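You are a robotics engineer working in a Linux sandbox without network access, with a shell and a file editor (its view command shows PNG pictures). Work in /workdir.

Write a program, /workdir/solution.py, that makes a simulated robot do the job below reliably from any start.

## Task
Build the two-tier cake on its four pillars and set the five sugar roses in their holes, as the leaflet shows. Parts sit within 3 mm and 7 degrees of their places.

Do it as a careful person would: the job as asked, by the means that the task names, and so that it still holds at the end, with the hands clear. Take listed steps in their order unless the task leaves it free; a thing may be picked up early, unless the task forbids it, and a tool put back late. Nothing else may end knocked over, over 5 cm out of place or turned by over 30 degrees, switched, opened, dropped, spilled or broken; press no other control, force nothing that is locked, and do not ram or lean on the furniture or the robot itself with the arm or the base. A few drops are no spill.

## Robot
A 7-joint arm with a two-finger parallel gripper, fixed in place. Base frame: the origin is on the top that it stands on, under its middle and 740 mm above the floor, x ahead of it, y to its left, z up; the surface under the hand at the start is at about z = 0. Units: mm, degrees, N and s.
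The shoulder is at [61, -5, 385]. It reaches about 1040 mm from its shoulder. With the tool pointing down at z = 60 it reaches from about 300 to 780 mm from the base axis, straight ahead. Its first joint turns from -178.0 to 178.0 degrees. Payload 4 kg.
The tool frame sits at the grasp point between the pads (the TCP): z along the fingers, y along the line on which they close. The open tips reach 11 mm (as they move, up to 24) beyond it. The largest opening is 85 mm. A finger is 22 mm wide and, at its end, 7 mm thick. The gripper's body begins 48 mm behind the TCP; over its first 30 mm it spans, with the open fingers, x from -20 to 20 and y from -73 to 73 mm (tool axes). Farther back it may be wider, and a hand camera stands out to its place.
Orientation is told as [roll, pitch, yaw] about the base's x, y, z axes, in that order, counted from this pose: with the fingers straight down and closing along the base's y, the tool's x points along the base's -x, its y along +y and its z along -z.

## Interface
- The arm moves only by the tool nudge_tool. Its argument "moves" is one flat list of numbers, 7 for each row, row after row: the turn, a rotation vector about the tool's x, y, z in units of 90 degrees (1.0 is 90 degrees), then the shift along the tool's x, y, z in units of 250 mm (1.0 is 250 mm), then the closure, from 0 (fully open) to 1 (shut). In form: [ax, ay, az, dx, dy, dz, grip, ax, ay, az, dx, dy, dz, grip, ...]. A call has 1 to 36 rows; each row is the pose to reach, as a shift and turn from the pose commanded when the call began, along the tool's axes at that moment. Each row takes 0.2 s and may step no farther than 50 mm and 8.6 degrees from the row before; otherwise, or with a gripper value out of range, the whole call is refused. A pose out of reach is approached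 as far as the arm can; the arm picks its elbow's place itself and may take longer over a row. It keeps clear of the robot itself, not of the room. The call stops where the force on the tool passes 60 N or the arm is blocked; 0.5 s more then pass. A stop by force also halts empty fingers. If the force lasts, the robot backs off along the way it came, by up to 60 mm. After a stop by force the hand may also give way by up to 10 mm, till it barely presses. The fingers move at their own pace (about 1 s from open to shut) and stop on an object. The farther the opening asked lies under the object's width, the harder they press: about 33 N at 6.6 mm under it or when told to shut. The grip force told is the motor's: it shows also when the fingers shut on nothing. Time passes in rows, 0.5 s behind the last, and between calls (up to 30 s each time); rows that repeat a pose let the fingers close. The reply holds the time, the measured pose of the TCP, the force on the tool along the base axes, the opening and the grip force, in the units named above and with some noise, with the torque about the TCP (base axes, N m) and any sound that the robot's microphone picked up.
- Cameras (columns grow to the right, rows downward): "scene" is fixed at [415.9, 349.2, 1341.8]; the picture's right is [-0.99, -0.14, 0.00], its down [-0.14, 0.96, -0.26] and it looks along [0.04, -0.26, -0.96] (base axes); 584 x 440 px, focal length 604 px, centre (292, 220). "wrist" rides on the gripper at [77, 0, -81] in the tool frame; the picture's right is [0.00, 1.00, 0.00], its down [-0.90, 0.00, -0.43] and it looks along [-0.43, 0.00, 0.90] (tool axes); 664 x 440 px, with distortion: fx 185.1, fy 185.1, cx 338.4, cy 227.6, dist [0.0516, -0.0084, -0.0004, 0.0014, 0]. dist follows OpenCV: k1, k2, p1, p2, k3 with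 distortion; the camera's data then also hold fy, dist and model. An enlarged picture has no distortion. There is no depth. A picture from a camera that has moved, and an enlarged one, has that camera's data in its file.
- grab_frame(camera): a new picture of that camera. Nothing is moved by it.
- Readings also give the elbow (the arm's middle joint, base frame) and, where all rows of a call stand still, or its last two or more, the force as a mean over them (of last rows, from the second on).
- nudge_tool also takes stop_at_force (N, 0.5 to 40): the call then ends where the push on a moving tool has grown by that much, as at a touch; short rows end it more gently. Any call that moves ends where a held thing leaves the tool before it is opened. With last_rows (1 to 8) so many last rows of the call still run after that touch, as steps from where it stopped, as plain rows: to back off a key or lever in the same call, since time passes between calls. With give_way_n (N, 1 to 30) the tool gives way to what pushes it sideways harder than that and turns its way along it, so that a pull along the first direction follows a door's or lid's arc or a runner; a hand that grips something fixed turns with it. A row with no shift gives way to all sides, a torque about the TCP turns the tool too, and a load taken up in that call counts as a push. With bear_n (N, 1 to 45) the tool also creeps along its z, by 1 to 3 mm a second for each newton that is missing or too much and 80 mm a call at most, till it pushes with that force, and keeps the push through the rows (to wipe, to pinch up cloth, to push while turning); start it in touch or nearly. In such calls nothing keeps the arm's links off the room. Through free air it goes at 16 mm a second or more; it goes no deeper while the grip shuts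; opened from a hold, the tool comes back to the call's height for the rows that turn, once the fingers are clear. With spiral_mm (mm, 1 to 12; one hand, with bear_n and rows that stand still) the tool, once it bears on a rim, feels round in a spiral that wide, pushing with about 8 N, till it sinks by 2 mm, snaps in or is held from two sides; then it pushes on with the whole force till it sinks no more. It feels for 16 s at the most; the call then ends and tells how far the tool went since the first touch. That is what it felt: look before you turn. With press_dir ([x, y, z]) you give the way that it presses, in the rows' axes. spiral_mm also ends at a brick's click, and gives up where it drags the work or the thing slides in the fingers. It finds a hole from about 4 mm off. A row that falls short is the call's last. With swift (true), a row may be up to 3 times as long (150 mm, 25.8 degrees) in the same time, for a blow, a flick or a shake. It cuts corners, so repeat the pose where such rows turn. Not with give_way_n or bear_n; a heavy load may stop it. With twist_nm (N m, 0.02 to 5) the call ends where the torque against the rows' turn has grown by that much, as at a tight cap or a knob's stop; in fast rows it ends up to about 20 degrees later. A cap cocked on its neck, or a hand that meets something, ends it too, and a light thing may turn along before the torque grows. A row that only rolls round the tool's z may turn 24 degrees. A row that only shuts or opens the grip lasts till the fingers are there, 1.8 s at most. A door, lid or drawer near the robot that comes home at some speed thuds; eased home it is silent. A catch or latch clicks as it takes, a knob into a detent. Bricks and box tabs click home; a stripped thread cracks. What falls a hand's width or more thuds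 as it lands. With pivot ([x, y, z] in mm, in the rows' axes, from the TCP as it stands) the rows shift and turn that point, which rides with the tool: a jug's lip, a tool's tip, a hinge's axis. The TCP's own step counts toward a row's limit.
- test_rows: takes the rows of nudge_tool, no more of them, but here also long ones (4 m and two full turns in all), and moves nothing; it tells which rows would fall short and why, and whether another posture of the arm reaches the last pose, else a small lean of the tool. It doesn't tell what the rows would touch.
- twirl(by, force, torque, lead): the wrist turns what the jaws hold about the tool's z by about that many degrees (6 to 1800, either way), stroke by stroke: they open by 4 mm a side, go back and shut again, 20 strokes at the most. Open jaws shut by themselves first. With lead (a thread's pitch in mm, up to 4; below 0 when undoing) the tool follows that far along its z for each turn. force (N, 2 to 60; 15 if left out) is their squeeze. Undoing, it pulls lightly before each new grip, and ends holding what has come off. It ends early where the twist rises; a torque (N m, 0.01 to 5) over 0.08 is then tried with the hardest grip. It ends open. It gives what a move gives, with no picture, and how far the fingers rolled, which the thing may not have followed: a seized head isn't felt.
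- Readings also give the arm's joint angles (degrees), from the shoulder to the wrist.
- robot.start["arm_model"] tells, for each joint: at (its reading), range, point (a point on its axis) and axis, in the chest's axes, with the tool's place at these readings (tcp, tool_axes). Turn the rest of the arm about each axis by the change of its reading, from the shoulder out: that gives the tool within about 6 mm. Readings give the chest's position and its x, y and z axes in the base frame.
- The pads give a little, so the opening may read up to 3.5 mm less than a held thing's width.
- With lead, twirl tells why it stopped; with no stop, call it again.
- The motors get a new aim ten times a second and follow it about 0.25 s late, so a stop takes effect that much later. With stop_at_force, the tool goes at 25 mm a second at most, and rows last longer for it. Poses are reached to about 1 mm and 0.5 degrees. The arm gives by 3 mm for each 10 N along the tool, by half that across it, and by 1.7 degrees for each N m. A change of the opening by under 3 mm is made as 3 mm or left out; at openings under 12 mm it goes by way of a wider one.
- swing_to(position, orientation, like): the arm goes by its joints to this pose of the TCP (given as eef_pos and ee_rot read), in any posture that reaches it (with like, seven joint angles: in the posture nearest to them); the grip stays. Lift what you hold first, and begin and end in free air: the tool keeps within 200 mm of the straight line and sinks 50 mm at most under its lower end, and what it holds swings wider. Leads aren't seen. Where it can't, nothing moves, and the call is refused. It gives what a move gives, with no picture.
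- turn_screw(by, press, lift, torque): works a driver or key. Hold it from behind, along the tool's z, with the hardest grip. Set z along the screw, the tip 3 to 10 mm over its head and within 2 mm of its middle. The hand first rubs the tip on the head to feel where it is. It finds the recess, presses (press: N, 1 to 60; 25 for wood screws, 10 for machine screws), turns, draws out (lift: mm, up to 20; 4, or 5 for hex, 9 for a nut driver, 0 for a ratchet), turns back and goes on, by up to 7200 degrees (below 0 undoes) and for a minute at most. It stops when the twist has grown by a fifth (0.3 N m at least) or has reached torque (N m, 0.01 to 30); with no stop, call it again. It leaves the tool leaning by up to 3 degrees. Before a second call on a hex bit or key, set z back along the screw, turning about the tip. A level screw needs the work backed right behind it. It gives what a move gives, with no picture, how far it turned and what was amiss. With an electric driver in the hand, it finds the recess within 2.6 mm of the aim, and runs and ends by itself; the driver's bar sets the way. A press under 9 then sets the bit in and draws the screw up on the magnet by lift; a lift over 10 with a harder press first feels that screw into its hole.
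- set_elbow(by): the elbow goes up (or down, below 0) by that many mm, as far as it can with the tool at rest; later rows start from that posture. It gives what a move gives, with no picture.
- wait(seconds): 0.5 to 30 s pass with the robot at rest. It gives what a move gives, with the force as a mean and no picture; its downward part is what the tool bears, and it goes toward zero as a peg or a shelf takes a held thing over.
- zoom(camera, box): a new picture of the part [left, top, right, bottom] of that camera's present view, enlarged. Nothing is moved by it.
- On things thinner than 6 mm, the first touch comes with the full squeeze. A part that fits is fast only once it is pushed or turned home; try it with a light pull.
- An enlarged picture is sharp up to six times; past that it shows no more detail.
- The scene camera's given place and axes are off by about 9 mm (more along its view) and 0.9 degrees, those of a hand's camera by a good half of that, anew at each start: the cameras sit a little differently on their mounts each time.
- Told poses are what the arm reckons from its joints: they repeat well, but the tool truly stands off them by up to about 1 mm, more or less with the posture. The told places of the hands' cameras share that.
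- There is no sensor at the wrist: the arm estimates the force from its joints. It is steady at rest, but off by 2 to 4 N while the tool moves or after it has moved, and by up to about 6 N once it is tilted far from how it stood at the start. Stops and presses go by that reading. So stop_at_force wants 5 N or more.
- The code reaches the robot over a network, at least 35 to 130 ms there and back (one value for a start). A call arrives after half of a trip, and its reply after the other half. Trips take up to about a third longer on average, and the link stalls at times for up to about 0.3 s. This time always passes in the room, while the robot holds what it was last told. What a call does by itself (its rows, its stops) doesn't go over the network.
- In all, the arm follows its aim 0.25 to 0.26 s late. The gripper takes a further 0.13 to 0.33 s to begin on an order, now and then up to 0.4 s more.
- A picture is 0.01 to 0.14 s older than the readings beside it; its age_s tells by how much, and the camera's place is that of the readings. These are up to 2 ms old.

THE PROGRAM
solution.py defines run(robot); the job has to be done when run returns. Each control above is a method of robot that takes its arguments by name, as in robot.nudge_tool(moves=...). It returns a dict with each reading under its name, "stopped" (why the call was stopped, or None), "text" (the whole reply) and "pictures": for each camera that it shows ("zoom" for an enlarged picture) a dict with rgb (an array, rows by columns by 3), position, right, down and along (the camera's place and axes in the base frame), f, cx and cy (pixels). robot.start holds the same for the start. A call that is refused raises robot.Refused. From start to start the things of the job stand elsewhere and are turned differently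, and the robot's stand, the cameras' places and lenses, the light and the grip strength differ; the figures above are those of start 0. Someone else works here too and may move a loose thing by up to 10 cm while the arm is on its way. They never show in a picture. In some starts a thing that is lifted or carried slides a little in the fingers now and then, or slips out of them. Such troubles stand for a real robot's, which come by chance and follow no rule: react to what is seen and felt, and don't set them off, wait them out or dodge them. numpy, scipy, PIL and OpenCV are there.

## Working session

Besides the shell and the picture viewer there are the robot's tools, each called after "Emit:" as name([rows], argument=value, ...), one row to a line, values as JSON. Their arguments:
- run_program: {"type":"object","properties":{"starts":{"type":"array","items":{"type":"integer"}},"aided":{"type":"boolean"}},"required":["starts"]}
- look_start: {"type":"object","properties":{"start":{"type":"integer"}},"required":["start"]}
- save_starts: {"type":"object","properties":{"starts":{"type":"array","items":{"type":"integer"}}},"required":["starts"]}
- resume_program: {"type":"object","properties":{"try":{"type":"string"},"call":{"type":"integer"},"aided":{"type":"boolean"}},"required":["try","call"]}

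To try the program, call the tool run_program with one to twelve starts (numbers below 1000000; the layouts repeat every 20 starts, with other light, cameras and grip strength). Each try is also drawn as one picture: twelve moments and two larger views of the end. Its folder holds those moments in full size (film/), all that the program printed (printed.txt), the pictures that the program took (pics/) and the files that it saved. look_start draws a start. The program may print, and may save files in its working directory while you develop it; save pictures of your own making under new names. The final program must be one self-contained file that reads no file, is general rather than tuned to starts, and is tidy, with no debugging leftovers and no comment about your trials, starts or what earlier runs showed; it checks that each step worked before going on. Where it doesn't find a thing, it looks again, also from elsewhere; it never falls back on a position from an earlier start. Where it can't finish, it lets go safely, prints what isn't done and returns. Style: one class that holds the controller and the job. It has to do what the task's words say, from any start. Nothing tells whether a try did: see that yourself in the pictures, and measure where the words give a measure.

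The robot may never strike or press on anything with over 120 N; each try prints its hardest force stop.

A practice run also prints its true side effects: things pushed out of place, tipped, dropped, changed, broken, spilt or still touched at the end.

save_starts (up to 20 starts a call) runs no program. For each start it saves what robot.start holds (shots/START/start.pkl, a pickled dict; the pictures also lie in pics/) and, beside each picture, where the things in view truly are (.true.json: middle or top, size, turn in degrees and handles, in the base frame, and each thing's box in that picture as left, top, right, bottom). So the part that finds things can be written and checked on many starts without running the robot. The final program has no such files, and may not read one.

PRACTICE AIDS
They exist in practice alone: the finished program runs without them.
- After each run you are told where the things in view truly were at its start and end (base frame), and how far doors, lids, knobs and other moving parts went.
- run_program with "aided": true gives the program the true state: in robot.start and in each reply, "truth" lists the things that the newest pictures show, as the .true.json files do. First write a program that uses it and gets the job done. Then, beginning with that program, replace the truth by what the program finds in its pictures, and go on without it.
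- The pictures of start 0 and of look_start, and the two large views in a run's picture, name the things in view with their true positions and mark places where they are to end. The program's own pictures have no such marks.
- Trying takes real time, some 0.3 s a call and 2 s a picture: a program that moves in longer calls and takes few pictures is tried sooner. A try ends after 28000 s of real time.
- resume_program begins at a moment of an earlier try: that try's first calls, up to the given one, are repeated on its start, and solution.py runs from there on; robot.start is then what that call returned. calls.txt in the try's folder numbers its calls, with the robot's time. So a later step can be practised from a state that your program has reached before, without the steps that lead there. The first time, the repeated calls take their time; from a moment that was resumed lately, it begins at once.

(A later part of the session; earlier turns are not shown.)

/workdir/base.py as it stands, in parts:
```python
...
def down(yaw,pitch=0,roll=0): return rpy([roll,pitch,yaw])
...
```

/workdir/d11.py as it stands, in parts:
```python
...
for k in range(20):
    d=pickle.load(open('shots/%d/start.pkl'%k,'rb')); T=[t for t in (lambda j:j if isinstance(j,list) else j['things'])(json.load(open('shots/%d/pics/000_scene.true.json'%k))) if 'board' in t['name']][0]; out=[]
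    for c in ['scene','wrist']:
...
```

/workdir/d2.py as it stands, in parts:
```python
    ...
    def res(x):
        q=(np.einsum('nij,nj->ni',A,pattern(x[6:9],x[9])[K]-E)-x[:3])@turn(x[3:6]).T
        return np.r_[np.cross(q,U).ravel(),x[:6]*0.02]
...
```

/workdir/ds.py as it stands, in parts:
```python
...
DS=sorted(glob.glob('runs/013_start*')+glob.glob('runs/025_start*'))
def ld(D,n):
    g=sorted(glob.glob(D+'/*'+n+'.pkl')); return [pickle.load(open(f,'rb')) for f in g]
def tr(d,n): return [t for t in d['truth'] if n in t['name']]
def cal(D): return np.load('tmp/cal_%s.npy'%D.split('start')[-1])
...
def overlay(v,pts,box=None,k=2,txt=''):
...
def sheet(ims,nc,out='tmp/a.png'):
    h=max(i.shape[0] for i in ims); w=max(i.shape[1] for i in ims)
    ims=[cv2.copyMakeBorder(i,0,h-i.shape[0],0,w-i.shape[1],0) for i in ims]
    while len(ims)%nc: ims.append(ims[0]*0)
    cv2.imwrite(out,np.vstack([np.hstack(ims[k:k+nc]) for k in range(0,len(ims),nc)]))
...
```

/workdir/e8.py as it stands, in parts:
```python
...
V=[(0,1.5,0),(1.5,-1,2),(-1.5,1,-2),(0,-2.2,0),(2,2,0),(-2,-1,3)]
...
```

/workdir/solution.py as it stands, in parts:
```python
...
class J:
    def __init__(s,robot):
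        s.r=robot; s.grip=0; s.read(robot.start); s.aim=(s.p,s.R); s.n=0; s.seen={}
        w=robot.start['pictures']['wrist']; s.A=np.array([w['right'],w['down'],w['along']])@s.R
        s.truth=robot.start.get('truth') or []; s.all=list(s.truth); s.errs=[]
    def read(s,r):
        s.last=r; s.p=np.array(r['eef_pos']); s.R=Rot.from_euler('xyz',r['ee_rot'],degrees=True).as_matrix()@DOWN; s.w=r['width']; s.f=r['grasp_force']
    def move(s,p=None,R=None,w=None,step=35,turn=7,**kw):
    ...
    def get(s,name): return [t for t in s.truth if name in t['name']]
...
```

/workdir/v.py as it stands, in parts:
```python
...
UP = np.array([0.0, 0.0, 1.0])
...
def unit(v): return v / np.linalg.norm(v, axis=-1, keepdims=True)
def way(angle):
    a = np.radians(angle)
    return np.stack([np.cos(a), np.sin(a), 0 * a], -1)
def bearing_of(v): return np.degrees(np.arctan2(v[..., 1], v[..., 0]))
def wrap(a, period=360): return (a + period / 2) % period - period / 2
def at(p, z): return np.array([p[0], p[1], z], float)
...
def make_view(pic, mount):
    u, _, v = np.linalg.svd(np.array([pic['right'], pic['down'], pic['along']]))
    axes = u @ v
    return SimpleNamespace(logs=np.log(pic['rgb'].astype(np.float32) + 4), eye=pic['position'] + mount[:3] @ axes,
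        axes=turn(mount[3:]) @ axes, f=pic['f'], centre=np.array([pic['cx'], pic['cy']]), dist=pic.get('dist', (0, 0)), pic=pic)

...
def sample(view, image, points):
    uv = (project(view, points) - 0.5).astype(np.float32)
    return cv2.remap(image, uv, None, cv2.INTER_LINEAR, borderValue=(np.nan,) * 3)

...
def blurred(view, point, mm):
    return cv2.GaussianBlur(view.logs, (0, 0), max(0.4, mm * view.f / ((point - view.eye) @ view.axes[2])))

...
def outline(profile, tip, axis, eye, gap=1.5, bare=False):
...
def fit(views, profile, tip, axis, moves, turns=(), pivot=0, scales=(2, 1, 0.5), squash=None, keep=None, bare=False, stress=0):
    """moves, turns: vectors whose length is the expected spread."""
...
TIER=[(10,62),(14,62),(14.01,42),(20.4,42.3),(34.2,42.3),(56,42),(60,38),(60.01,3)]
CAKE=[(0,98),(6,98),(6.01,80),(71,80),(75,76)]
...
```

```bash
cd /workdir && sed -i "s/if 'board' in t\['name'\]\]\[0\]; out=\[\]/if 'board' in t['name']]; T=T[0] if T else dict(centre=[0,0],yaw=0); out=[]/" d11.py && time python d11.py
```

```text
0 [ 8. 48.] [324. 592.] -0.0 [61.  4.] [332. 476.] -1.0
1 [ -1. -15.] [340. 615.] -0.6 [26. -4.] [330. 539.] -0.4
2 [-2. 14.] [328. 598.] 0.2 [58.  6.] [342. 533.] -0.0
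3 [458.  87.] [333. 605.] -1.3 [452.  77.] [327. 605.] -2.7
4 [490. -23.] [325. 590.] -4.9 [493. -32.] [322. 584.] -3.9
5 [-14.  -9.] [340. 604.] -0.5 [76. -4.] [323. 450.] -0.1
6 [-15. -14.] [332. 603.] 1.0 [ 59. -12.] [332. 504.] 2.0
7 [-35.  -5.] [336. 612.] 0.1 [3. 9.] [328. 600.] 1.0
8 [-14. -15.] [332. 608.] 0.0 [48.  5.] [324. 508.] 0.0
9 [-7.  4.] [322. 588.] -0.8 [3. 0.] [330. 615.] -0.5
10 [-5.  3.] [330. 599.] 0.5 [ 9. -5.] [324. 600.] 0.0
11 [-0.  9.] [335. 614.] -0.2 [3. 0.] [342. 620.] 0.2
12 [-9. -7.] [329. 598.] 0.7 [30. -1.] [335. 546.] -0.2
13 [438.  -0.] [334. 607.] 0.8 [446.   6.] [329. 590.] -0.4
14 [-0. -6.] [328. 597.] 0.2 [64. -6.] [318. 467.] 0.3
15 [25.  0.] [324. 586.] -0.8 [78.  0.] [324. 440.] 0.0
16 [-5. -3.] [320. 586.] -0.3 [ 2. 12.] [324. 608.] 0.5
17 [452.  37.] [328. 596.] -2.9 [444.  33.] [325. 597.] -3.7
18 [13. 24.] [326. 592.] 1.1 [2. 4.] [326. 597.] -0.3
19 [29. 29.] [327. 574.] -0.6 [ 7. -1.] [333. 608.] 0.3
t0 [2. 6.] [332. 612.] -1.0
11 [-5. -0.] [333. 612.] -0.2
t3 [2. 0.] [328. 601.] -0.5
21 [-8. -3.] [326. 596.] -0.5
22 [-5.  1.] [334. 612.] -0.1
24 [  9. -11.] [324. 585.] -0.3
25 [-0. -2.] [322. 588.] -0.1
26 [ 5. -3.] [333. 609.] 0.1
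28 [0. 4.] [328. 600.] 0.0
29 [11. -1.] [329. 603.] -0.3
39 [-2.  9.] [332. 612.] -0.6
t0 survey 0.96/0.57:1.1 0.96/0.59:1.4 0.95/0.61:1.1 0.90/0.55:1.3 0.68/0.37:356.5 0.64/0.30:302.1 |t0 p0row 1.02/0.63:0.7 0.94/0.58:1.2 0.90/0.59:1.1 0.63/0.40:80.3 0.60/0.40:54.1 0.58/0.44:61.2 |t0 p3row 0.83/0.53:0.6 0.65/0.40:157.2 0.64/0.41:53.2 0.60/0.44:61.6 0.56/0.31:108.7 |t0 p0pre 0.94/0.61:0.1 |t0 p2pre 0.94/0.62:1.0 |
11 survey 0.97/0.57:2.0 0.96/0.60:0.5 0.96/0.56:2.4 0.93/0.56:0.7 0.56/0.37:62.4 |11 p0row 1.04/0.66:0.4 0.94/0.60:0.7 0.89/0.60:0.9 0.63/0.40:59.0 0.62/0.41:93.3 0.60/0.41:83.1 |11 p3row 0.85/0.55:1.5 0.64/0.40:58.5 0.64/0.32:108.9 0.63/0.40:67.4 0.59/0.54:175.1 0.55/0.52:66.0 |11 p0pre 0.93/0.61:1.2 0.93/0.50:24.6 |11 p2pre 0.93/0.61:0.8 |
t3 survey 0.96/0.56:1.4 0.96/0.55:0.2 0.96/0.56:0.6 0.92/0.37:350.3 0.92/0.29:369.3 0.91/0.35:100.3 |t3 p0row 1.03/0.63:0.4 0.93/0.56:0.5 0.89/0.58:1.5 0.66/0.41:81.7 0.58/0.40:57.2 0.55/0.58:67.2 |t3 p3row 0.82/0.47:1.1 0.65/0.42:157.9 0.57/0.40:56.8 0.55/0.55:101.5 |t3 p0pre 0.93/0.60:0.5 |t3 p2pre 0.94/0.55:1.1 |
21 survey 0.96/0.60:1.3 0.96/0.60:0.2 0.96/0.59:1.7 0.93/0.59:1.2 0.66/0.39:73.1 0.58/0.36:341.9 |21 p0row 0.96/0.66:1.1 0.94/0.57:1.0 0.91/0.40:21.1 0.90/0.61:0.5 0.65/0.42:80.5 0.60/0.58:69.0 |21 p3row 0.84/0.55:0.9 0.63/0.42:157.6 0.62/0.38:59.7 0.61/0.31:107.3 0.57/0.56:101.9 0.56/0.41:70.7 |21 p0pre 0.94/0.61:1.3 |21 p2pre 0.94/0.61:1.6 |
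22 survey 0.96/0.58:2.1 0.96/0.61:1.8 0.94/0.60:0.5 0.91/0.58:0.8 0.86/0.31:417.8 0.85/0.31:144.6 |22 p0row 0.94/0.60:0.8 0.93/0.62:0.4 0.91/0.59:1.9 0.62/0.55:79.6 0.56/0.50:66.9 0.56/0.38:79.8 |22 p3row 0.81/0.52:1.5 0.62/0.42:158.9 0.61/0.31:108.8 0.56/0.42:76.8 |22 p0pre 0.94/0.62:0.6 |22 p2pre 0.94/0.65:0.6 |
24 survey 0.96/0.56:1.4 0.95/0.59:1.4 0.95/0.57:0.9 0.92/0.40:100.0 0.92/0.39:338.2 0.86/0.53:1.3 |24 p0row 0.93/0.58:1.4 0.90/0.60:1.4 0.90/0.69:0.8 0.61/0.51:65.4 |24 p3row 0.85/0.50:1.7 0.61/0.51:110.7 |24 p0pre 0.95/0.61:0.6 |24 p2pre 0.93/0.61:0.5 |
25 survey 0.98/0.53:1.2 0.97/0.56:1.3 0.97/0.53:3.1 0.96/0.58:0.8 0.74/0.41:371.9 0.59/0.38:118.1 |25 p0row 0.95/0.57:0.9 0.94/0.65:0.9 0.94/0.53:1.5 0.93/0.58:0.8 0.59/0.38:104.1 0.57/0.56:69.1 |25 p3row 0.93/0.56:0.7 0.59/0.39:67.7 0.58/0.30:109.6 0.56/0.51:109.8 |25 p0pre 0.94/0.62:0.8 |25 p2pre 0.95/0.60:1.3 |
26 survey 0.94/0.62:1.4 0.94/0.61:1.5 0.94/0.63:0.8 0.93/0.63:0.9 0.90/0.35:442.5 0.89/0.39:226.2 |26 p0row 0.99/0.64:0.3 0.93/0.59:1.3 0.89/0.59:1.2 0.59/0.42:79.3 |26 p3row 0.80/0.50:1.1 0.61/0.35:157.7 0.60/0.49:163.4 0.58/0.33:108.5 |26 p0pre 0.93/0.61:0.6 |26 p2pre 0.93/0.60:1.8 |
28 survey 0.97/0.61:1.0 0.96/0.60:0.8 0.96/0.60:1.0 0.95/0.62:0.5 0.84/0.48:345.4 |28 p0row 1.02/0.71:0.4 0.95/0.59:1.5 0.94/0.59:1.2 0.91/0.62:0.2 0.64/0.39:57.8 0.63/0.41:95.1 |28 p3row 0.95/0.63:0.6 0.67/0.39:58.7 0.65/0.41:68.2 0.63/0.33:108.3 0.62/0.45:157.4 |28 p0pre 0.94/0.62:0.8 |28 p2pre 0.94/0.59:2.0 |
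29 survey 0.96/0.56:2.4 0.96/0.58:1.3 0.95/0.58:1.9 0.78/0.53:1.0 0.57/0.38:325.0 |29 p0row 0.93/0.58:0.8 0.93/0.59:0.9 0.92/0.57:1.0 0.66/0.37:94.9 0.57/0.40:81.1 |29 p3row 0.74/0.49:1.0 0.65/0.37:67.8 0.57/0.59:170.3 0.56/0.31:109.2 |29 p0pre 0.94/0.59:0.2 |29 p2pre 0.93/0.57:0.7 |
39 survey 0.95/0.63:1.5 0.95/0.63:1.1 0.94/0.63:1.5 0.81/0.33:378.4 0.74/0.59:0.4 0.60/0.35:136.3 |39 p0row 0.94/0.62:0.8 0.93/0.65:0.9 0.91/0.59:0.7 0.69/0.45:65.6 0.69/0.45:50.7 0.63/0.58:74.5 |39 p3row 0.78/0.54:0.7 0.69/0.46:65.4 0.69/0.46:50.6 0.64/0.59:166.9 |39 p0pre 0.94/0.62:0.6 |39 p2pre 0.93/0.60:0.7 |
real	0m37.898s
user	0m53.033s
sys	0m2.697s
```

```bash
cd /workdir && cat > d12.py <<'E'
from v import *
from ds import *
rng=np.random.default_rng(0)
def feet_yaw(view,base):
    image=blurred(view,base,0.4); yaws=np.arange(0,90,0.5); scores=[]
    toward=bearing_of(view.eye-base)
    feet=base+36*way(toward+yaws[:,None]+[-90,0])
    side=unit(np.cross(UP,feet-view.eye))
    pts=feet[:,:,None,None]+side[:,:,None,None]*np.array([-9,9])[:,None,None]+np.array([2,3,4,5,6])[:,None]*UP
    n=np.broadcast_to(side[:,:,None,None],pts.shape)
    a,b=(sample(view,image,(pts+k*n).reshape(len(yaws),-1,3)) for k in(-.6,.6))
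    st=np.linalg.norm(np.nan_to_num(a-b),axis=-1); s=(st/(st+0.3)).mean(1)
    k=s.argmax(); o=s[abs(wrap(yaws-yaws[k],90))>5].max()
    return toward+yaws[k]+45,s[k],o
S={}
for D in DS:
    x=cal(D); off=at(x[6:8]-tr(ld(D,'cal')[0],'large')[0]['centre'][:2],0.5); out=[]
    for n in ['stop','side','spre','sheld','sover','sset','r4over']:
        dd=ld(D,n)
        if not dd: continue
        d=dd[0]; v=make_view(d['pic'],x[:6]); t=tr(d,'small')[0]; c=np.array(t['centre'])+off; R=d['R']
        if n in('sheld','sover'):
            sq=np.eye(3)-(1-d['w']/84.5)*np.outer(R[:,1],R[:,1]); f=np.cross(R[:,1],UP)
            tip,ax,sc=fit([v],TIER,c-30*UP+rng.normal(0,2)*f+rng.normal(0,2)*UP,UP,[f*3,R[:,1]*1,UP*3],[R[:,1]*4,f*.5],42,scales=(1.5,0.8,0.5),squash=sq)
        elif n in ('sset','r4over'):
            tip,ax,sc=fit([v],TIER,c-30*UP+rng.normal(0,2,3),UP,np.eye(3)*3,np.eye(3)[:2]*2,30,scales=(2,1,0.5))
        else:
            tip,ax,sc=fit([v],TIER,c-30*UP+rng.normal(0,2,3)*[1,1,0],UP,np.eye(3)*[3,3,0.7],scales=(2,1,0.5))
        f=np.cross(R[:,1],UP); B=np.array([f,R[:,1],UP]); S.setdefault(n,[]).append([*(B@(tip+30*ax-c)),np.degrees(np.arccos(min(1,ax[2]))),t['tilt'],sc])
        if n=='side': y,s,o=feet_yaw(v,tip); out+=[round(wrap(y-t['yaw'],90),1),round(s,2),round(o,2)]
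    for n in ['06_cal','r3over','r3set','sover','sset']:
        dd=ld(D,n)
        if not dd: continue
        d=dd[0]; v=make_view(d['pic'],x[:6]); c=np.array(tr(d,'large')[0]['centre'])+off
        tip,ax,sc=fit([v],CAKE,at(c,12.5)+rng.normal(0,2,3)*[1,1,0],UP,np.eye(3)[:2]*3,scales=(2,1))
        f=np.cross(d['R'][:,1],UP); B=np.array([f,d['R'][:,1]]); S.setdefault('cake '+n,[]).append([*(B@(tip-c)),sc])
    print(D[-2:],*out)
for k in S: print(k,np.mean(S[k],0),np.std(S[k],0),np.min(S[k],0)[-1].round(2))
d=ld(DS[0],'p0held')[0];v=make_view(d['pic'],cal(DS[0])[:6]);d2=ld(DS[0],'05_cal')[0];v2=make_view(d2['pic'],cal(DS[0])[:6]);c=at(cal(DS[0])[6:8],12.5)
sheet([overlay(w,outline(CAKE,c,UP,w.eye)[0],None,1.2) for w in (v,v2)],2)
E
time python d12.py
```

```text
t0 -0.5 0.64 0.38
11 -0.7 0.68 0.42
t3 -1.0 0.66 0.36
21 -0.1 0.61 0.33
22 -0.8 0.65 0.36
24 -1.6 0.74 0.45
25 0.2 0.73 0.44
26 -2.3 0.7 0.35
28 -0.5 0.68 0.38
29 -1.7 0.66 0.36
39 -0.8 0.58 0.36
stop [-0.5   0.08  1.49  0.    0.    0.56] [0.53 0.39 0.21 0.   0.   0.02] 0.52
side [ 0.59 -0.03  0.31  0.    0.    0.52] [1.29 0.71 0.28 0.   0.   0.05] 0.42
spre [-0.24  0.13  1.21  0.    0.    0.54] [0.55 0.35 0.41 0.   0.   0.02] 0.51
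sheld [-2.56  0.21  2.83  2.05  0.    0.53] [3.65 0.68 4.34 3.44 0.   0.12] 0.27
sover [-1.67  0.45  0.9   1.8   0.09  0.51] [1.03 0.66 1.22 2.19 0.29 0.09] 0.32
sset [-0.52  0.08  1.82  1.01  0.22  0.51] [0.39 0.24 0.34 0.35 0.63 0.03] 0.47
r4over [-0.14  0.57  2.89  1.51  0.22  0.44] [0.69 0.39 1.47 0.81 0.63 0.02] 0.41
cake 06_cal [0.31 0.06 0.61] [0.67 0.2  0.03] 0.54
cake r3over [ 0.5  -0.32  0.56] [0.48 0.58 0.03] 0.49
cake r3set [ 0.61 -0.15  0.54] [0.6  0.66 0.02] 0.49
cake sover [-0.6   0.16  0.2 ] [1.91 0.32 0.05] 0.14
cake sset [1.07 0.27 0.1 ] [2.19 1.   0.02] 0.09
real	0m40.826s
user	0m51.399s
sys	0m2.442s
```

View /workdir/tmp/a.png

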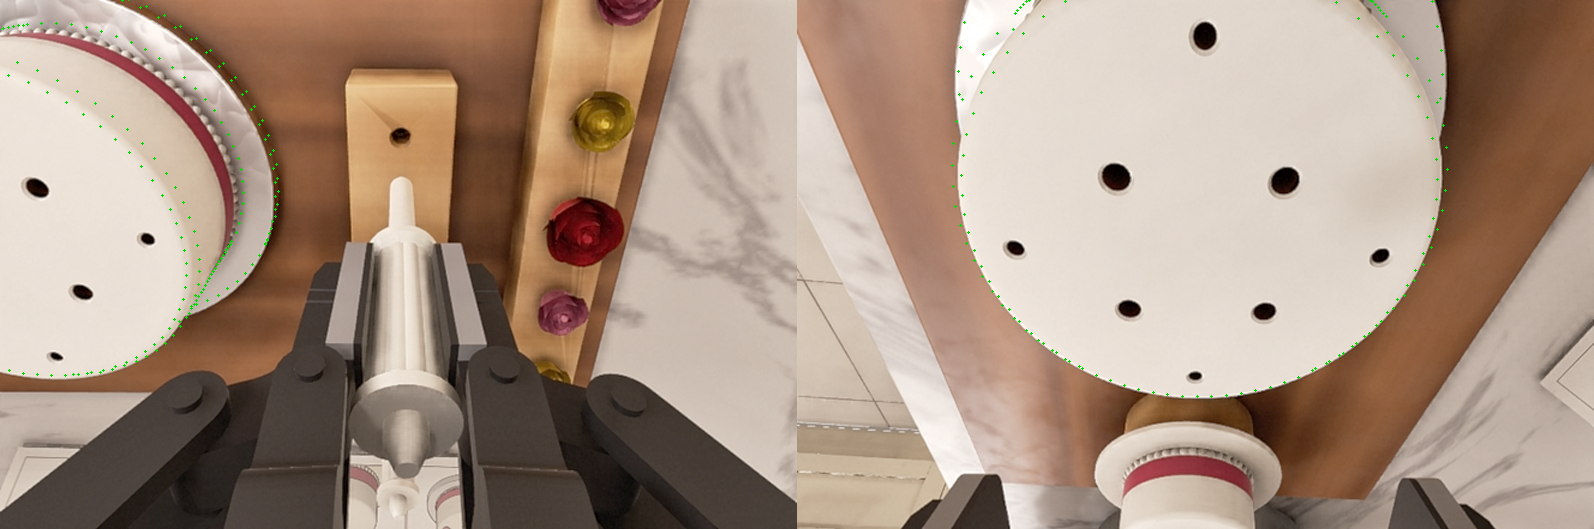

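```bash
cd /workdir && cat > d13.py <<'E'
from v import *
from ds import *
def tprof(q):
    a,b,c,d,e,f,g,h,i,j=q
    return [(a,j),(b,j),(b+.01,e),(c,f),(d,f),(g,e),(i,h),(i+.01,3)]
def cprof(q):
    a,b,c,d,e,f,g,h=q
    return [(0,b),(a,b),(a+.01,c),(g,c),(h,c),(d,c),(f,e)]
for name,prof,q,names,z0 in [('small',tprof,[10,14,20.4,34.2,42,42.3,56,38,60,62],['stop','side','spre','sset'],30),('large',cprof,[6,98,79,70,75,74.5,14,30],['05_cal','06_cal','r3over','r0set','p0held','02_survey'],38)]:
  q=np.array(q,float); V=[]
  for D in [DS[i] for i in (1,2,3,5,7,8,9)]:
    x=cal(D); off=at(x[6:8]-tr(ld(D,'cal')[0],'large')[0]['centre'][:2],x[8]-86)
    for n in names:
        d=ld(D,n)[0]; v=make_view(d['pic'],x[:6]); c=np.array(tr(d,name)[0]['centre'])+off
        V.append([v,c-z0*UP,UP,blurred(v,c,0.4)])
  def sc(q):
    t=0
    for v,tip,ax,im in V:
        p,n=outline(prof(q),tip,ax,v.eye,gap=6); s=np.linalg.norm(np.nan_to_num(sample(v,im,(p+.6*n)[None])-sample(v,im,(p-.6*n)[None])),axis=-1); t+=(s/(s+0.3)).mean()
    return t/len(V)
  for it in range(2):
    for i in range(len(q)):
        ds=np.array([-1,-.4,0,.4,1])*(1 if name=='small' or i not in (0,3,6,7) else (3,1.5)[it]); s=[sc(q+d*np.eye(len(q))[i]) for d in ds]; q[i]+=ds[np.argmax(s)]
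    print(q,max(s))
    if it==0:
      for w in V: w[1]=fit([w[0]],prof(q),w[1],UP,np.eye(3)[:2]*0.7,scales=(0.6,))[0]
E
time python d13.py
```

```text
[ 9.6 13.6 19.4 33.8 42.  42.3 57.  39.  60.  62. ] 0.54797816
[ 9.6 13.2 19.8 33.4 42.  42.3 58.  39.  60.  62.4] 0.58999884
[ 9.  98.  78.6 71.2 76.  75.5 17.  31.2] 0.48131043
[10.5 98.  78.6 71.2 76.  75.5 17.6 30.6] 0.49833703
real	0m41.984s
user	0m46.415s
sys	0m2.215s
```

```bash
cd /workdir && ls *.py && ls runs | tail -3 && ls runs/025_start21/pics | head -4 && cat runs/025_start21/pics/$(ls runs/025_start21/pics | grep json | grep -v true | sed -n 5p) | head -c 700; echo; head -12 runs/025_start21/calls.txt | cut -c1-200
```

```text
base.py
cal1.py
collect.py
d1.py
d10.py
d11.py
d12.py
d13.py
d2.py
d3.py
d4.py
d5.py
d6.py
d7.py
d8.py
d9.py
ds.py
e1.py
e2.py
e3.py
e4.py
e5.py
e6.py
e7.py
e8.py
e9.py
geo.py
kin.py
mont.py
mp.py
solution.py
t1.py
v.py
039_start0
040_start0
041_start0
000_scene.json
000_scene.png
000_wrist.json
000_wrist.png
{"position": [490.7, 130.3, 252.1], "right": [0.9998, 0.0189, 0.0008], "down": [0.0166, -0.9014, 0.4327], "along": [0.0089, -0.4326, -0.9015], "f": 428.0, "cx": 332.3, "cy": 223.5, "age_s": 0.019}
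1 0.8 s nudge_tool
2 2.6 s nudge_tool
3 12.0 s swing_to
4 15.2 s nudge_tool
5 16.2 s wait
6 16.3 s grab_frame
7 17.4 s wait
8 17.4 s zoom
9 19.0 s nudge_tool
10 20.1 s wait
11 20.2 s zoom
12 23.4 s nudge_tool
```

```bash
cd /workdir && cat > cake.py <<'E'
"""Builds the two-tier cake: pillars, pink roses, yellow roses, small tier, red rose.

Everything is found in pictures. The wrist camera is calibrated on the large cake's
holes, and each part is looked at before it is gripped, in the fingers, and in its place.
Units are mm, degrees and N, in the robot's base frame unless told otherwise.
"""
from itertools import permutations, product
from types import SimpleNamespace

import cv2
import numpy as np
from scipy.optimize import least_squares
from scipy.spatial.transform import Rotation

UP = np.array([0.0, 0.0, 1.0])
TOOL_DOWN = np.diag([-1.0, 1.0, -1.0])
SHOULDER = np.array([61.0, -5.0, 385.0])
WRIST_BEHIND = 310          # from the TCP back to the wrist
WRIST_RANGE = (255, 728)    # usable distance from the shoulder to the wrist
WIDE_OPEN = 85.2

BOARD_TOP, RISER_TOP, CAKE_TOP = 12.5, 44.5, 87.5
BOARD_SIZE = np.array([600, 330])
THROAT = 1.2                # a hole's dark throat lies this far under the icing
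HOLES = [(45 * k, 36 if k % 2 else 62) for k in range(8)]   # bearing, radius

# Turned shapes, as (height, radius) from the lowest point up.
CAKE_SHAPE = [(0, 98), (10, 98), (10.01, 78.6), (17.5, 78.6), (30.8, 78.6), (71, 78.6), (75, 76)]
TIER_SHAPE = [(9.8, 62.2), (13.5, 62.2), (13.51, 42), (19.8, 42.3), (33.6, 42.3), (57.5, 42),
              (60, 39), (60.01, 3)]
PILLAR_SHAPE = [(0, 2.3), (3.5, 3.9), (50, 3.9), (50.01, 10), (53, 10), (53.01, 8), (99, 8),
                (99.01, 10), (102, 10), (102.01, 3.8), (106.5, 3.8), (110, 2)]

# Along a part from its tip: length, depth (what goes into the hole), hold (the TCP) and
# head (a rose's widest ring). rest is the tip's height in the holder, width is what the
# jaws read on the part, and lean is the hand's, which lets the camera see a rose's stem.
PILLAR = SimpleNamespace(name='pillar', length=110, depth=50, hold=80, rest=18.5,
                         width=17.2, lean=0)
PINK, YELLOW = (SimpleNamespace(name=name, length=38, depth=18, hold=43.5, head=34, rest=20.5,
                                width=26.4, lean=10) for name in ('pink rose', 'yellow rose'))
RED = SimpleNamespace(name='red rose', length=45, depth=18, hold=46.5, head=39, rest=20.5,
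                      width=35.6, lean=10)
TIER = SimpleNamespace(name='small tier', length=60, depth=8, hold=41.5, width=70.5, lean=22)


def unit(v):
    return v / np.linalg.norm(v, axis=-1, keepdims=True)


def way(bearing):
    """The level direction(s) of a bearing."""
    a = np.radians(bearing)
    return np.stack([np.cos(a), np.sin(a), 0 * a], -1)


def bearing_of(v):
    return np.degrees(np.arctan2(v[..., 1], v[..., 0]))


def wrap(angle, period=360):
    return (angle + period / 2) % period - period / 2


def at(point, z):
    return np.array([point[0], point[1], z], float)


def apart(a, b):
    """The distance of two points as seen from above."""
    return np.hypot(a[0] - b[0], a[1] - b[1])


def turn(rotvec):
    return Rotation.from_rotvec(rotvec, degrees=True).as_matrix()


def rotvec_of(matrix):
    return Rotation.from_matrix(matrix).as_rotvec(degrees=True)


def hand(bearing, lean=0):
    """Tool axes with the camera toward a bearing and the wrist leaning the same way."""
    return Rotation.from_euler('yz', [-lean, bearing + 180], degrees=True).as_matrix() @ TOOL_DOWN


def grid(centre, half, step, axes=np.eye(3)[:2]):
    ticks = np.arange(-half, half + step, step)
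    return centre + ticks[None, :, None] * axes[0] + ticks[:, None, None] * axes[1]


def hole_places(centre, yaw):
    return np.array([centre + radius * way(yaw + bearing) for bearing, radius in HOLES])


def project(view, points):
    c = (points - view.eye) @ view.axes.T
    n = c[..., :2] / np.maximum(c[..., 2:], 1)
    r2 = np.minimum((n * n).sum(-1, keepdims=True), 4.5)
    return n * (1 + view.dist[0] * r2 + view.dist[1] * r2 * r2) * view.f + view.centre


def sample(view, image, points):
    """The image's values where a 2-D array of points shows; NaN outside the picture."""
    pixels = (project(view, points) - 0.5).astype(np.float32)
    return cv2.remap(image, pixels, None, cv2.INTER_LINEAR, borderValue=(np.nan,) * 3)


def blurred(view, point, mm):
    """The picture's log colours, blurred by so many mm at that point's distance."""
    sigma = mm * view.f / max(50, (point - view.eye) @ view.axes[2])
    return cv2.GaussianBlur(view.logs, (0, 0), max(0.4, sigma))


def colours(view, points, mm):
    """Log red, green and blue on a grid of points."""
    middle = points[len(points) // 2, len(points) // 2]
    return np.moveaxis(np.nan_to_num(sample(view, blurred(view, middle, mm), points)), -1, 0)


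def hide(view, shape, foot):
    """Blanks an upright turned shape out of a picture."""
    rims = np.concatenate([foot + h * UP + r * way(np.arange(0, 360, 10)) for h, r in shape])
    if ((rims - view.eye) @ view.axes[2]).min() > 10:
        hull = cv2.convexHull(project(view, rims).astype(np.int32))
        cv2.fillConvexPoly(view.logs, hull, (np.nan,) * 3)


def tidy(mask, size):
    kernel = np.ones((size, size), np.uint8)
    closed = cv2.morphologyEx(mask.astype(np.uint8), cv2.MORPH_CLOSE, kernel)
    return cv2.morphologyEx(closed, cv2.MORPH_OPEN, kernel)


def blobs(mask, points):
    """The patches of a mask over a grid of points, with their measures in mm."""
    step = np.linalg.norm(points[0, 1] - points[0, 0])
    count, labels, stats, _ = cv2.connectedComponentsWithStats(mask.astype(np.uint8))
    for k in range(1, count):
        x, y, w, h, area = stats[k]
        if area > 8:
            rows, columns = np.nonzero(labels[y:y + h, x:x + w] == k)
            cells = (rows + y, columns + x)
            short, long = 4 * step * np.sqrt(np.abs(np.linalg.eigvalsh(np.cov(cells))))
            yield SimpleNamespace(cells=cells, centre=points[cells].mean(0), short=short,
                                  long=long, size=2 * step * np.sqrt(area / np.pi))


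def outline(shape, foot, axis, eye):
    """The edges of a turned shape that an eye sees: points, and normals across the edge."""
    heights, radii = np.array(shape, float).T
    aside = eye - foot - ((eye - foot) @ axis) * axis + 1e-6
    u = unit(aside)
    v = np.cross(axis, u)
    points, normals = [], []
    for h, r in shape:
        phi = np.linspace(0, 2 * np.pi, int(np.clip(4 * r, 8, 72)), endpoint=False)[:, None]
        radial = np.cos(phi) * u + np.sin(phi) * v
        points.append(foot + h * axis + r * radial)
        normals.append(np.cross(points[-1] - eye, np.cross(axis, radial)))
    h = np.arange(heights[0] + 1, heights[-1], 3)
    r = np.interp(h, heights, radii)
    h, r = (a[r < np.linalg.norm(aside), None] for a in (h, r))
    for side in (-1, 1):
        phi = side * np.arccos(r / np.linalg.norm(aside))
        normals.append(np.cos(phi) * u + np.sin(phi) * v)
        points.append(foot + h * axis + r * normals[-1])
    points, normals = np.concatenate(points), unit(np.concatenate(normals))
    sight = (points - foot)[:, None] + unit(eye - points)[:, None] * np.arange(1, 130, 0.7)[:, None]
    along = sight @ axis
    across = np.linalg.norm(sight - along[..., None] * axis, axis=-1)
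    seen = ~(across < np.interp(along, heights, radii, left=0, right=0) - 0.15).any(1)
    return points[seen], normals[seen]


def edge_strength(view, image, points, offsets):
    """How sharply the image changes across each point, from 0 to 1."""
    change = sample(view, image, points + offsets) - sample(view, image, points - offsets)
    change = np.linalg.norm(np.nan_to_num(change), axis=-1)
    return change / (change + 0.3)


def fit(view, shape, foot, axis, shifts, turns=(), hub=0, scales=(2, 1, 0.5), weight=None,
        squash=np.eye(3)):
    """Moves a turned shape until its edges lie on the picture's (cross-entropy search).

    shifts and turns are its freedoms, as vectors as long as the doubt about each; it turns
    about the point that lies hub up its axis. Gives foot, axis and a score from 0 to 1.
    """
    random = np.random.default_rng(0)
    shifts, turns = np.reshape(shifts, (-1, 3)), np.reshape(turns, (-1, 3))
    count = len(shifts) + len(turns)
    mean, spread = np.zeros(count), np.eye(count)

    def posed(x):
        return foot + hub * axis + x[..., :len(shifts)] @ shifts, turn(x[..., len(shifts):] @ turns)

    for stage, scale in enumerate(scales):
        middle, spin = posed(mean)
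        points, normals = outline(shape, middle - hub * spin @ axis, spin @ axis, view.eye)
        weights = weight(points) if weight else np.ones(len(points))
        points, normals = (points - middle) @ spin @ squash, normals @ spin
        image = blurred(view, middle, 0.6 * scale)
        for tries in (250 if stage else 80 * count * count, 250, 250, 250):
            x = random.multivariate_normal(mean, spread, tries)
            middle, spin = posed(x)
            spin = spin.transpose(0, 2, 1)
            strength = edge_strength(view, image, middle[:, None] + points @ spin,
                                     scale * normals @ spin)
            score = strength @ weights / weights.sum()
            best = np.argsort(0.001 * (x * x).sum(1) - score)[:25]
            mean, spread = x[best].mean(0), 1.5 * np.cov(x[best].T) + 1e-4 * np.eye(count)
        spread = 2 * spread + 0.003 * np.eye(count)
    middle, spin = posed(mean)
    return SimpleNamespace(tip=middle - hub * spin @ axis, axis=spin @ axis,
                           score=score[best].mean())


def find_board(view, around):
    """The rectangle round the largest brown patch: middle, bearing and size."""
    points = grid(at(around, BOARD_TOP), 600, 4)
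    red, green, blue = colours(view, points, 1)
    patch = max(blobs(tidy((red - green > 0.27) & (red - blue > 0.5), 3), points),
                key=lambda blob: blob.size, default=None)
    if patch is None or patch.size < 200:
        return None
    middle, size, bearing = cv2.minAreaRect(points[patch.cells][:, :2].astype(np.float32))
    return SimpleNamespace(middle=at(middle, BOARD_TOP), size=np.sort(size)[::-1],
                           bearing=bearing + 90 * (size[1] > size[0]))


def find_holes(view, around, half):
    """Round dark spots in white icing, placed at the height of around."""
    points = grid(around, half, 0.4)
    light = colours(view, points, 0.3)[1]
    icing = cv2.morphologyEx(light, cv2.MORPH_CLOSE, np.ones((31, 31), np.uint8))
    holes = []
    for blob in blobs(icing - light > 0.65, points):
        if 3 < blob.size < 11.5 and blob.long < min(1.5 * blob.short, 1.3 * blob.size):
            ring = blob.centre + (blob.size / 2 + 3) * way(np.arange(0, 360, 15))
            red, green, blue = np.median(np.nan_to_num(sample(view, view.logs, ring[None])[0]), 0)
            if red - blue < 0.42 and green > 3.9:
                holes.append(blob.centre)
    return holes


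def find_heads(view, around, half):
    """The heads of roses as (kind, place), placed at the height of around."""
    points = grid(around, half, 0.7)
    red, green, blue = colours(view, points, 0.8)
    tint = red + blue - 2 * green
    heads = []
    for mask in (tint > 0.65, (tint < -0.6) & (red - green > 0.12)):
        for blob in blobs(tidy(mask, 5), points):
            if 17 < blob.short < 1.18 * blob.size and blob.long < min(50, 1.7 * blob.short):
                r, g, b = (np.median(channel[blob.cells]) for channel in (red, green, blue))
                if g - b > r - g:
                    kind = YELLOW
                else:
                    redness = (np.median((red - blue)[blob.cells] / tint[blob.cells].clip(0.3))
                               - 0.82) / 0.1
                    kind = RED if redness + (blob.long - 34) / 5 > 0 else PINK
                heads.append((kind, blob.centre))
    return heads


def find_stem(view, head):
    """A point on the line of sight to the end of a rose's green stem."""
    sight = unit(head - view.eye)
    across = unit(np.cross(sight, view.axes[1]))
    points = grid(head, 42, 0.25, [across, np.cross(sight, across)])
    red, green, blue = colours(view, points, 0.3)
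    stem = max(blobs((green > red) & (2 * green - red - blue > 0.3), points),
               key=lambda blob: blob.size, default=None)
    if stem is None or stem.size < 1.5:
        return None
    spots = points[stem.cells]
    reach = (spots - head) @ unit(stem.centre - head)
    return spots[reach > reach.max() - 0.6].mean(0)


def scan_pillars(view, around, half, axis=UP):
    """Where a white column along axis stands out from the wood, as (score, tip)."""
    logs = blurred(view, around, 1.2)
    white = 2 * logs[..., 2] - logs[..., 0]
    tips = grid(around, half, 2.5)
    side = unit(np.cross(axis, tips + 80 * axis - view.eye) + 1e-6)
    score = 0
    for h in (54, 66, 78, 90, 100):
        on, left, right = (sample(view, white, tips + h * axis + k * side) for k in (0, -15, 15))
        contrast = np.nan_to_num(on - np.maximum(left, right)).clip(-1, 0.8)
        score = score + (contrast + 0.05 * np.nan_to_num(on)) / 5
    score = cv2.GaussianBlur(score, (0, 0), 1.5)
    peaks = (score == cv2.dilate(score, np.ones((13, 13), np.uint8))) & (score > 0.68)
    return sorted(zip(score[peaks], tips[peaks]), key=lambda peak: -peak[0])


def match_holes(marks, trust):
    """The middle and yaw at which the large cake's holes fall on most of these marks."""
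    model = hole_places(0, 0) @ [1, 1j, 0]
    marks = np.reshape(marks, (-1, 3)) @ [1, 1j, 0]
    best, gaps = 2.4, None
    for (p, q), a, b in product(permutations(marks, 2), model[:2], model):
        if a != b and abs(abs(q - p) - abs(b - a)) < 5:
            laid = p + (model - a) * np.exp(1j * np.angle((q - p) / (b - a)))
            gap = abs(laid[:, None] - marks)
            score = (1 - (gap.min(1) / 7) ** 2).clip(0).sum()
            if score > best:
                best, gaps = score, gap
    if gaps is None:
        return None
    hit = gaps.min(1) < 7
    chosen = gaps.argmin(1)[hit]
    model, marks, trust = model[hit], marks[chosen], np.array(trust)[chosen]
    a, p = np.average(model, weights=trust), np.average(marks, weights=trust)
    spin = np.exp(1j * np.angle(np.vdot(trust * (model - a), marks - p)))
    middle = p - a * spin
    return np.array([middle.real, middle.imag, CAKE_TOP]), np.degrees(np.angle(spin))


def find_feet(view, foot):
    """The bearing of one of the tier's four feet, from a picture of its side."""
    bearings = bearing_of(view.eye - foot) + np.arange(0, 90, 0.5)
    feet = foot + 36 * way(bearings[:, None] + [-90, 0])
    across = unit(np.cross(UP, feet - view.eye))
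    image = blurred(view, foot, 0.4)
    score = sum(edge_strength(view, image, feet + side * across + h * UP, 0.6 * across).mean(1)
                for side in (-9, 9) for h in (1, 2, 3, 4, 5)) / 10
    return bearings[score.argmax()] if score.max() > 0.42 else None


class CakeBuilder:
    """Drives the arm and does the job."""

    def __init__(self, robot):
        self.robot = robot
        self.read(robot.start)
        self.aim = (self.tcp, self.axes)
        self.closure = 0.0
        self.mount = np.zeros(6)    # shift and turn of the wrist camera from where it is told
        self.lens = self.view_of(robot.start['pictures']['wrist'], self.mount)
        self.lens.eye = (self.lens.eye - self.tcp) @ self.axes
        self.lens.axes = self.lens.axes @ self.axes
        self.board = None           # its bearing points along it, away from the robot
        self.cake = self.yaw = None  # the middle of the large cake's top; a pink rose's bearing
        self.tier = None            # the point between the small tier's feet
        self.tallest = 150
        self.spare = {}             # by name: where parts were last seen waiting
        self.held = None            # the part in the fingers, with tip and axis in tool axes

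    # The arm

    def read(self, reply):
        self.tcp = np.array(reply['eef_pos'], float)
        self.axes = Rotation.from_euler('xyz', reply['ee_rot'], degrees=True).as_matrix() @ TOOL_DOWN
        self.width, self.squeeze = reply['width'], reply['grasp_force']
        self.stopped = reply['stopped']
        self.still = False

    def wait(self, seconds=0.5):
        self.read(self.robot.wait(seconds=seconds))
        self.still = True

    def nudge(self, tcp, axes, step, **options):
        """One straight move in rows of up to step mm. Tells whether it arrived."""
        shift = (tcp - self.aim[0]) @ self.aim[1]
        spin = rotvec_of(self.aim[1].T @ axes)
        rows = int(np.clip(np.ceil(max(np.linalg.norm(shift) / step, np.linalg.norm(spin) / 7)), 1, 36))
        moves = [float(value) for k in range(1, rows + 1)
                 for value in (*(spin * k / rows / 90), *(shift * k / rows / 250), self.closure)]
        self.read(self.robot.nudge_tool(moves=moves, **options))
        if self.stopped or np.linalg.norm(self.tcp - tcp) > 3:
            self.aim = (self.tcp, self.axes)
            return False
        # Rows count from the commanded pose, so that is tracked, drawn gently to the readings.
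        self.aim = (tcp + (self.tcp - tcp) / 4, turn(rotvec_of(self.axes @ axes.T) / 4) @ axes)
        return True

    def move(self, tcp, axes=None, step=30):
        """A move through free air, taken up again where it ends early without a collision."""
        axes = self.aim[1] if axes is None else axes
        for _ in range(3):
            if self.nudge(tcp, axes, step):
                return True
            if self.stopped and 'held thing' not in self.stopped:
                break
        return False

    def lower(self, tcp, axes, step, fragile_at=None):
        """A move that ends at a touch. Gives the distance that was left.

        The force reading is rough, so a touch is believed when it comes twice at one depth,
        or at once at the TCP height fragile_at, where soft cake may be in the way.
        """
        touches = []
        while len(touches) < 6 and not self.nudge(tcp, axes, step, stop_at_force=8):
            left = np.linalg.norm(tcp - self.tcp)
            if (left < 2.5 or any(abs(left - other) < 1.5 for other in touches)
                    or fragile_at is not None and abs(self.tcp[2] - fragile_at) < 4.5):
                break
            touches.append(left)
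            self.move(self.tcp + 4 * unit(self.tcp - tcp), step=4)
        return np.linalg.norm(tcp - self.tcp)

    def jaws(self, width):
        self.closure = float(np.clip(1 - width / WIDE_OPEN, 0, 1))
        self.nudge(*self.aim, 1)

    def rise(self, height, step=15):
        self.move(self.reachable(self.aim[0] + height * UP, self.aim[1]), step=step)

    @staticmethod
    def reachable(tcp, axes):
        """That point, lowered if the arm can't reach so high there."""
        wrist = tcp - WRIST_BEHIND * axes[:, 2] - SHOULDER
        ceiling = np.sqrt(max(0, WRIST_RANGE[1] ** 2 - wrist[:2] @ wrist[:2]))
        return tcp - UP * np.clip(wrist[2] - ceiling, 0, max(0, tcp[2] - 200))

    def travel(self, tcp, axes, step=30):
        """Up, over everything on the board, and down."""
        hangs = max(25, -(self.axes @ self.held.tip)[2]) if self.held else 25
        safe = self.tallest + 15 + hangs
        if self.tcp[2] < safe - 2:
            self.rise(safe - self.tcp[2], min(step, 20))
        above = self.reachable(at(tcp, max(safe, tcp[2])), axes)
        stations = [(above, axes), (self.reachable(tcp, axes), axes)]
        if np.linalg.norm(rotvec_of(self.axes.T @ axes)) > 120:
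            halfway = (self.tcp + above) / 2
            stations.insert(0, (halfway, hand(bearing_of(halfway - SHOULDER))))
        for place, attitude in stations[:None if tcp[2] < above[2] - 0.1 else -1]:
            if not self.move(place, attitude, step) and np.linalg.norm(self.tcp - place) > 15:
                raise RuntimeError('the arm could not get to where it had to go')

    # The camera

    @staticmethod
    def view_of(picture, mount):
        u, _, v = np.linalg.svd([picture['right'], picture['down'], picture['along']])
        return SimpleNamespace(logs=np.log(picture['rgb'].astype(np.float32) + 4),
                               eye=picture['position'] + mount[:3] @ u @ v,
                               axes=turn(mount[3:]) @ u @ v, f=picture['f'],
                               centre=np.array([picture['cx'], picture['cy']]),
                               dist=picture.get('dist', (0, 0)))

    def look(self, target=None, half=0):
        """A wrist picture: all of it, or enlarged to so many mm round a target."""
        if not self.still:
            self.wait()
        if target is None:
            return self.view_of(self.robot.grab_frame(camera='wrist')['pictures']['wrist'], self.mount)
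        target = (target - self.tcp) @ self.axes
        size = np.array(self.lens.logs.shape[1::-1])
        reach = max(37, half * self.lens.f / max(50, (target - self.lens.eye) @ self.lens.axes[2]))
        reach = np.minimum(reach * size / size[1], size / 2)
        middle = np.clip(project(self.lens, target), reach, size - reach)
        box = [float(edge) for edge in (*(middle - reach), *(middle + reach))]
        return self.view_of(self.robot.zoom(camera='wrist', box=box)['pictures']['zoom'], self.mount)

    def look_down_on(self, target, height, axes, half, step=30):
        """Brings the camera so far over a target, as nearly straight above as it can see."""
        eye = target + height * unit(UP - 1.5 * axes[:, 2])
        self.travel(eye - axes @ self.lens.eye, axes, step)
        return self.look(target, half)

    # Finding things

    def on_board(self, point, margin=0):
        offset = way(self.board.bearing + np.array([0, 90])) @ (point - self.board.middle)
        return (abs(offset) < BOARD_SIZE / 2 + margin).all()

    def survey(self):
        """Finds the board and the large cake, and leaves the arm in a roomy posture."""
        self.move(at(self.tcp, 390))
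        sightings = [find_board(self.view_of(picture, self.mount), 400 * way(0))
                     for picture in self.robot.start['pictures'].values()]
        guesses = [board.middle for board in sorted(filter(None, sightings),
                                                    key=lambda board: -board.size.prod())]
        for k, guess in enumerate(guesses + [450 * way(a) for a in (0, 40, -20)]):
            outward = bearing_of(guess - SHOULDER)
            guess = SHOULDER + np.clip(apart(guess, SHOULDER), 330, 520) * way(outward)
            self.move(at(guess, 380))
            if k == 0:
                self.read(self.robot.swing_to(position=[float(v) for v in at(guess, 380)],
                                              orientation=[0, 0, float(wrap(outward + 180))],
                                              like=[float(outward), 20, 0, 90, 0, 70, 0]))
                self.aim = (at(guess, 380), hand(outward))
            self.move(at(guess, 340), hand(outward + 90))
            self.board = find_board(self.look(), guess)
            if self.board and (abs(self.board.size - BOARD_SIZE) < 50).all():
                self.board.bearing = outward + wrap(self.board.bearing - outward, 180)
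                if self.spot_cake(self.look(self.board.middle, 200), self.board.middle, 200):
                    return
        raise RuntimeError('the board with the large cake was not found')

    def spot_cake(self, view, around, half):
        """Takes the large cake's place from its rose and pillar holes, or the roses in them."""
        holes = find_holes(view, at(around, CAKE_TOP - THROAT), half)
        heads = [place for _, place in
                 find_heads(view, at(around, CAKE_TOP + PINK.head - PINK.depth), half)]
        match = match_holes(holes + heads, [1] * len(holes) + [0.1] * len(heads))
        if match:
            before = self.board.bearing if self.yaw is None else self.yaw
            self.cake, self.yaw = match[0], before + wrap(match[1] - before, 90)
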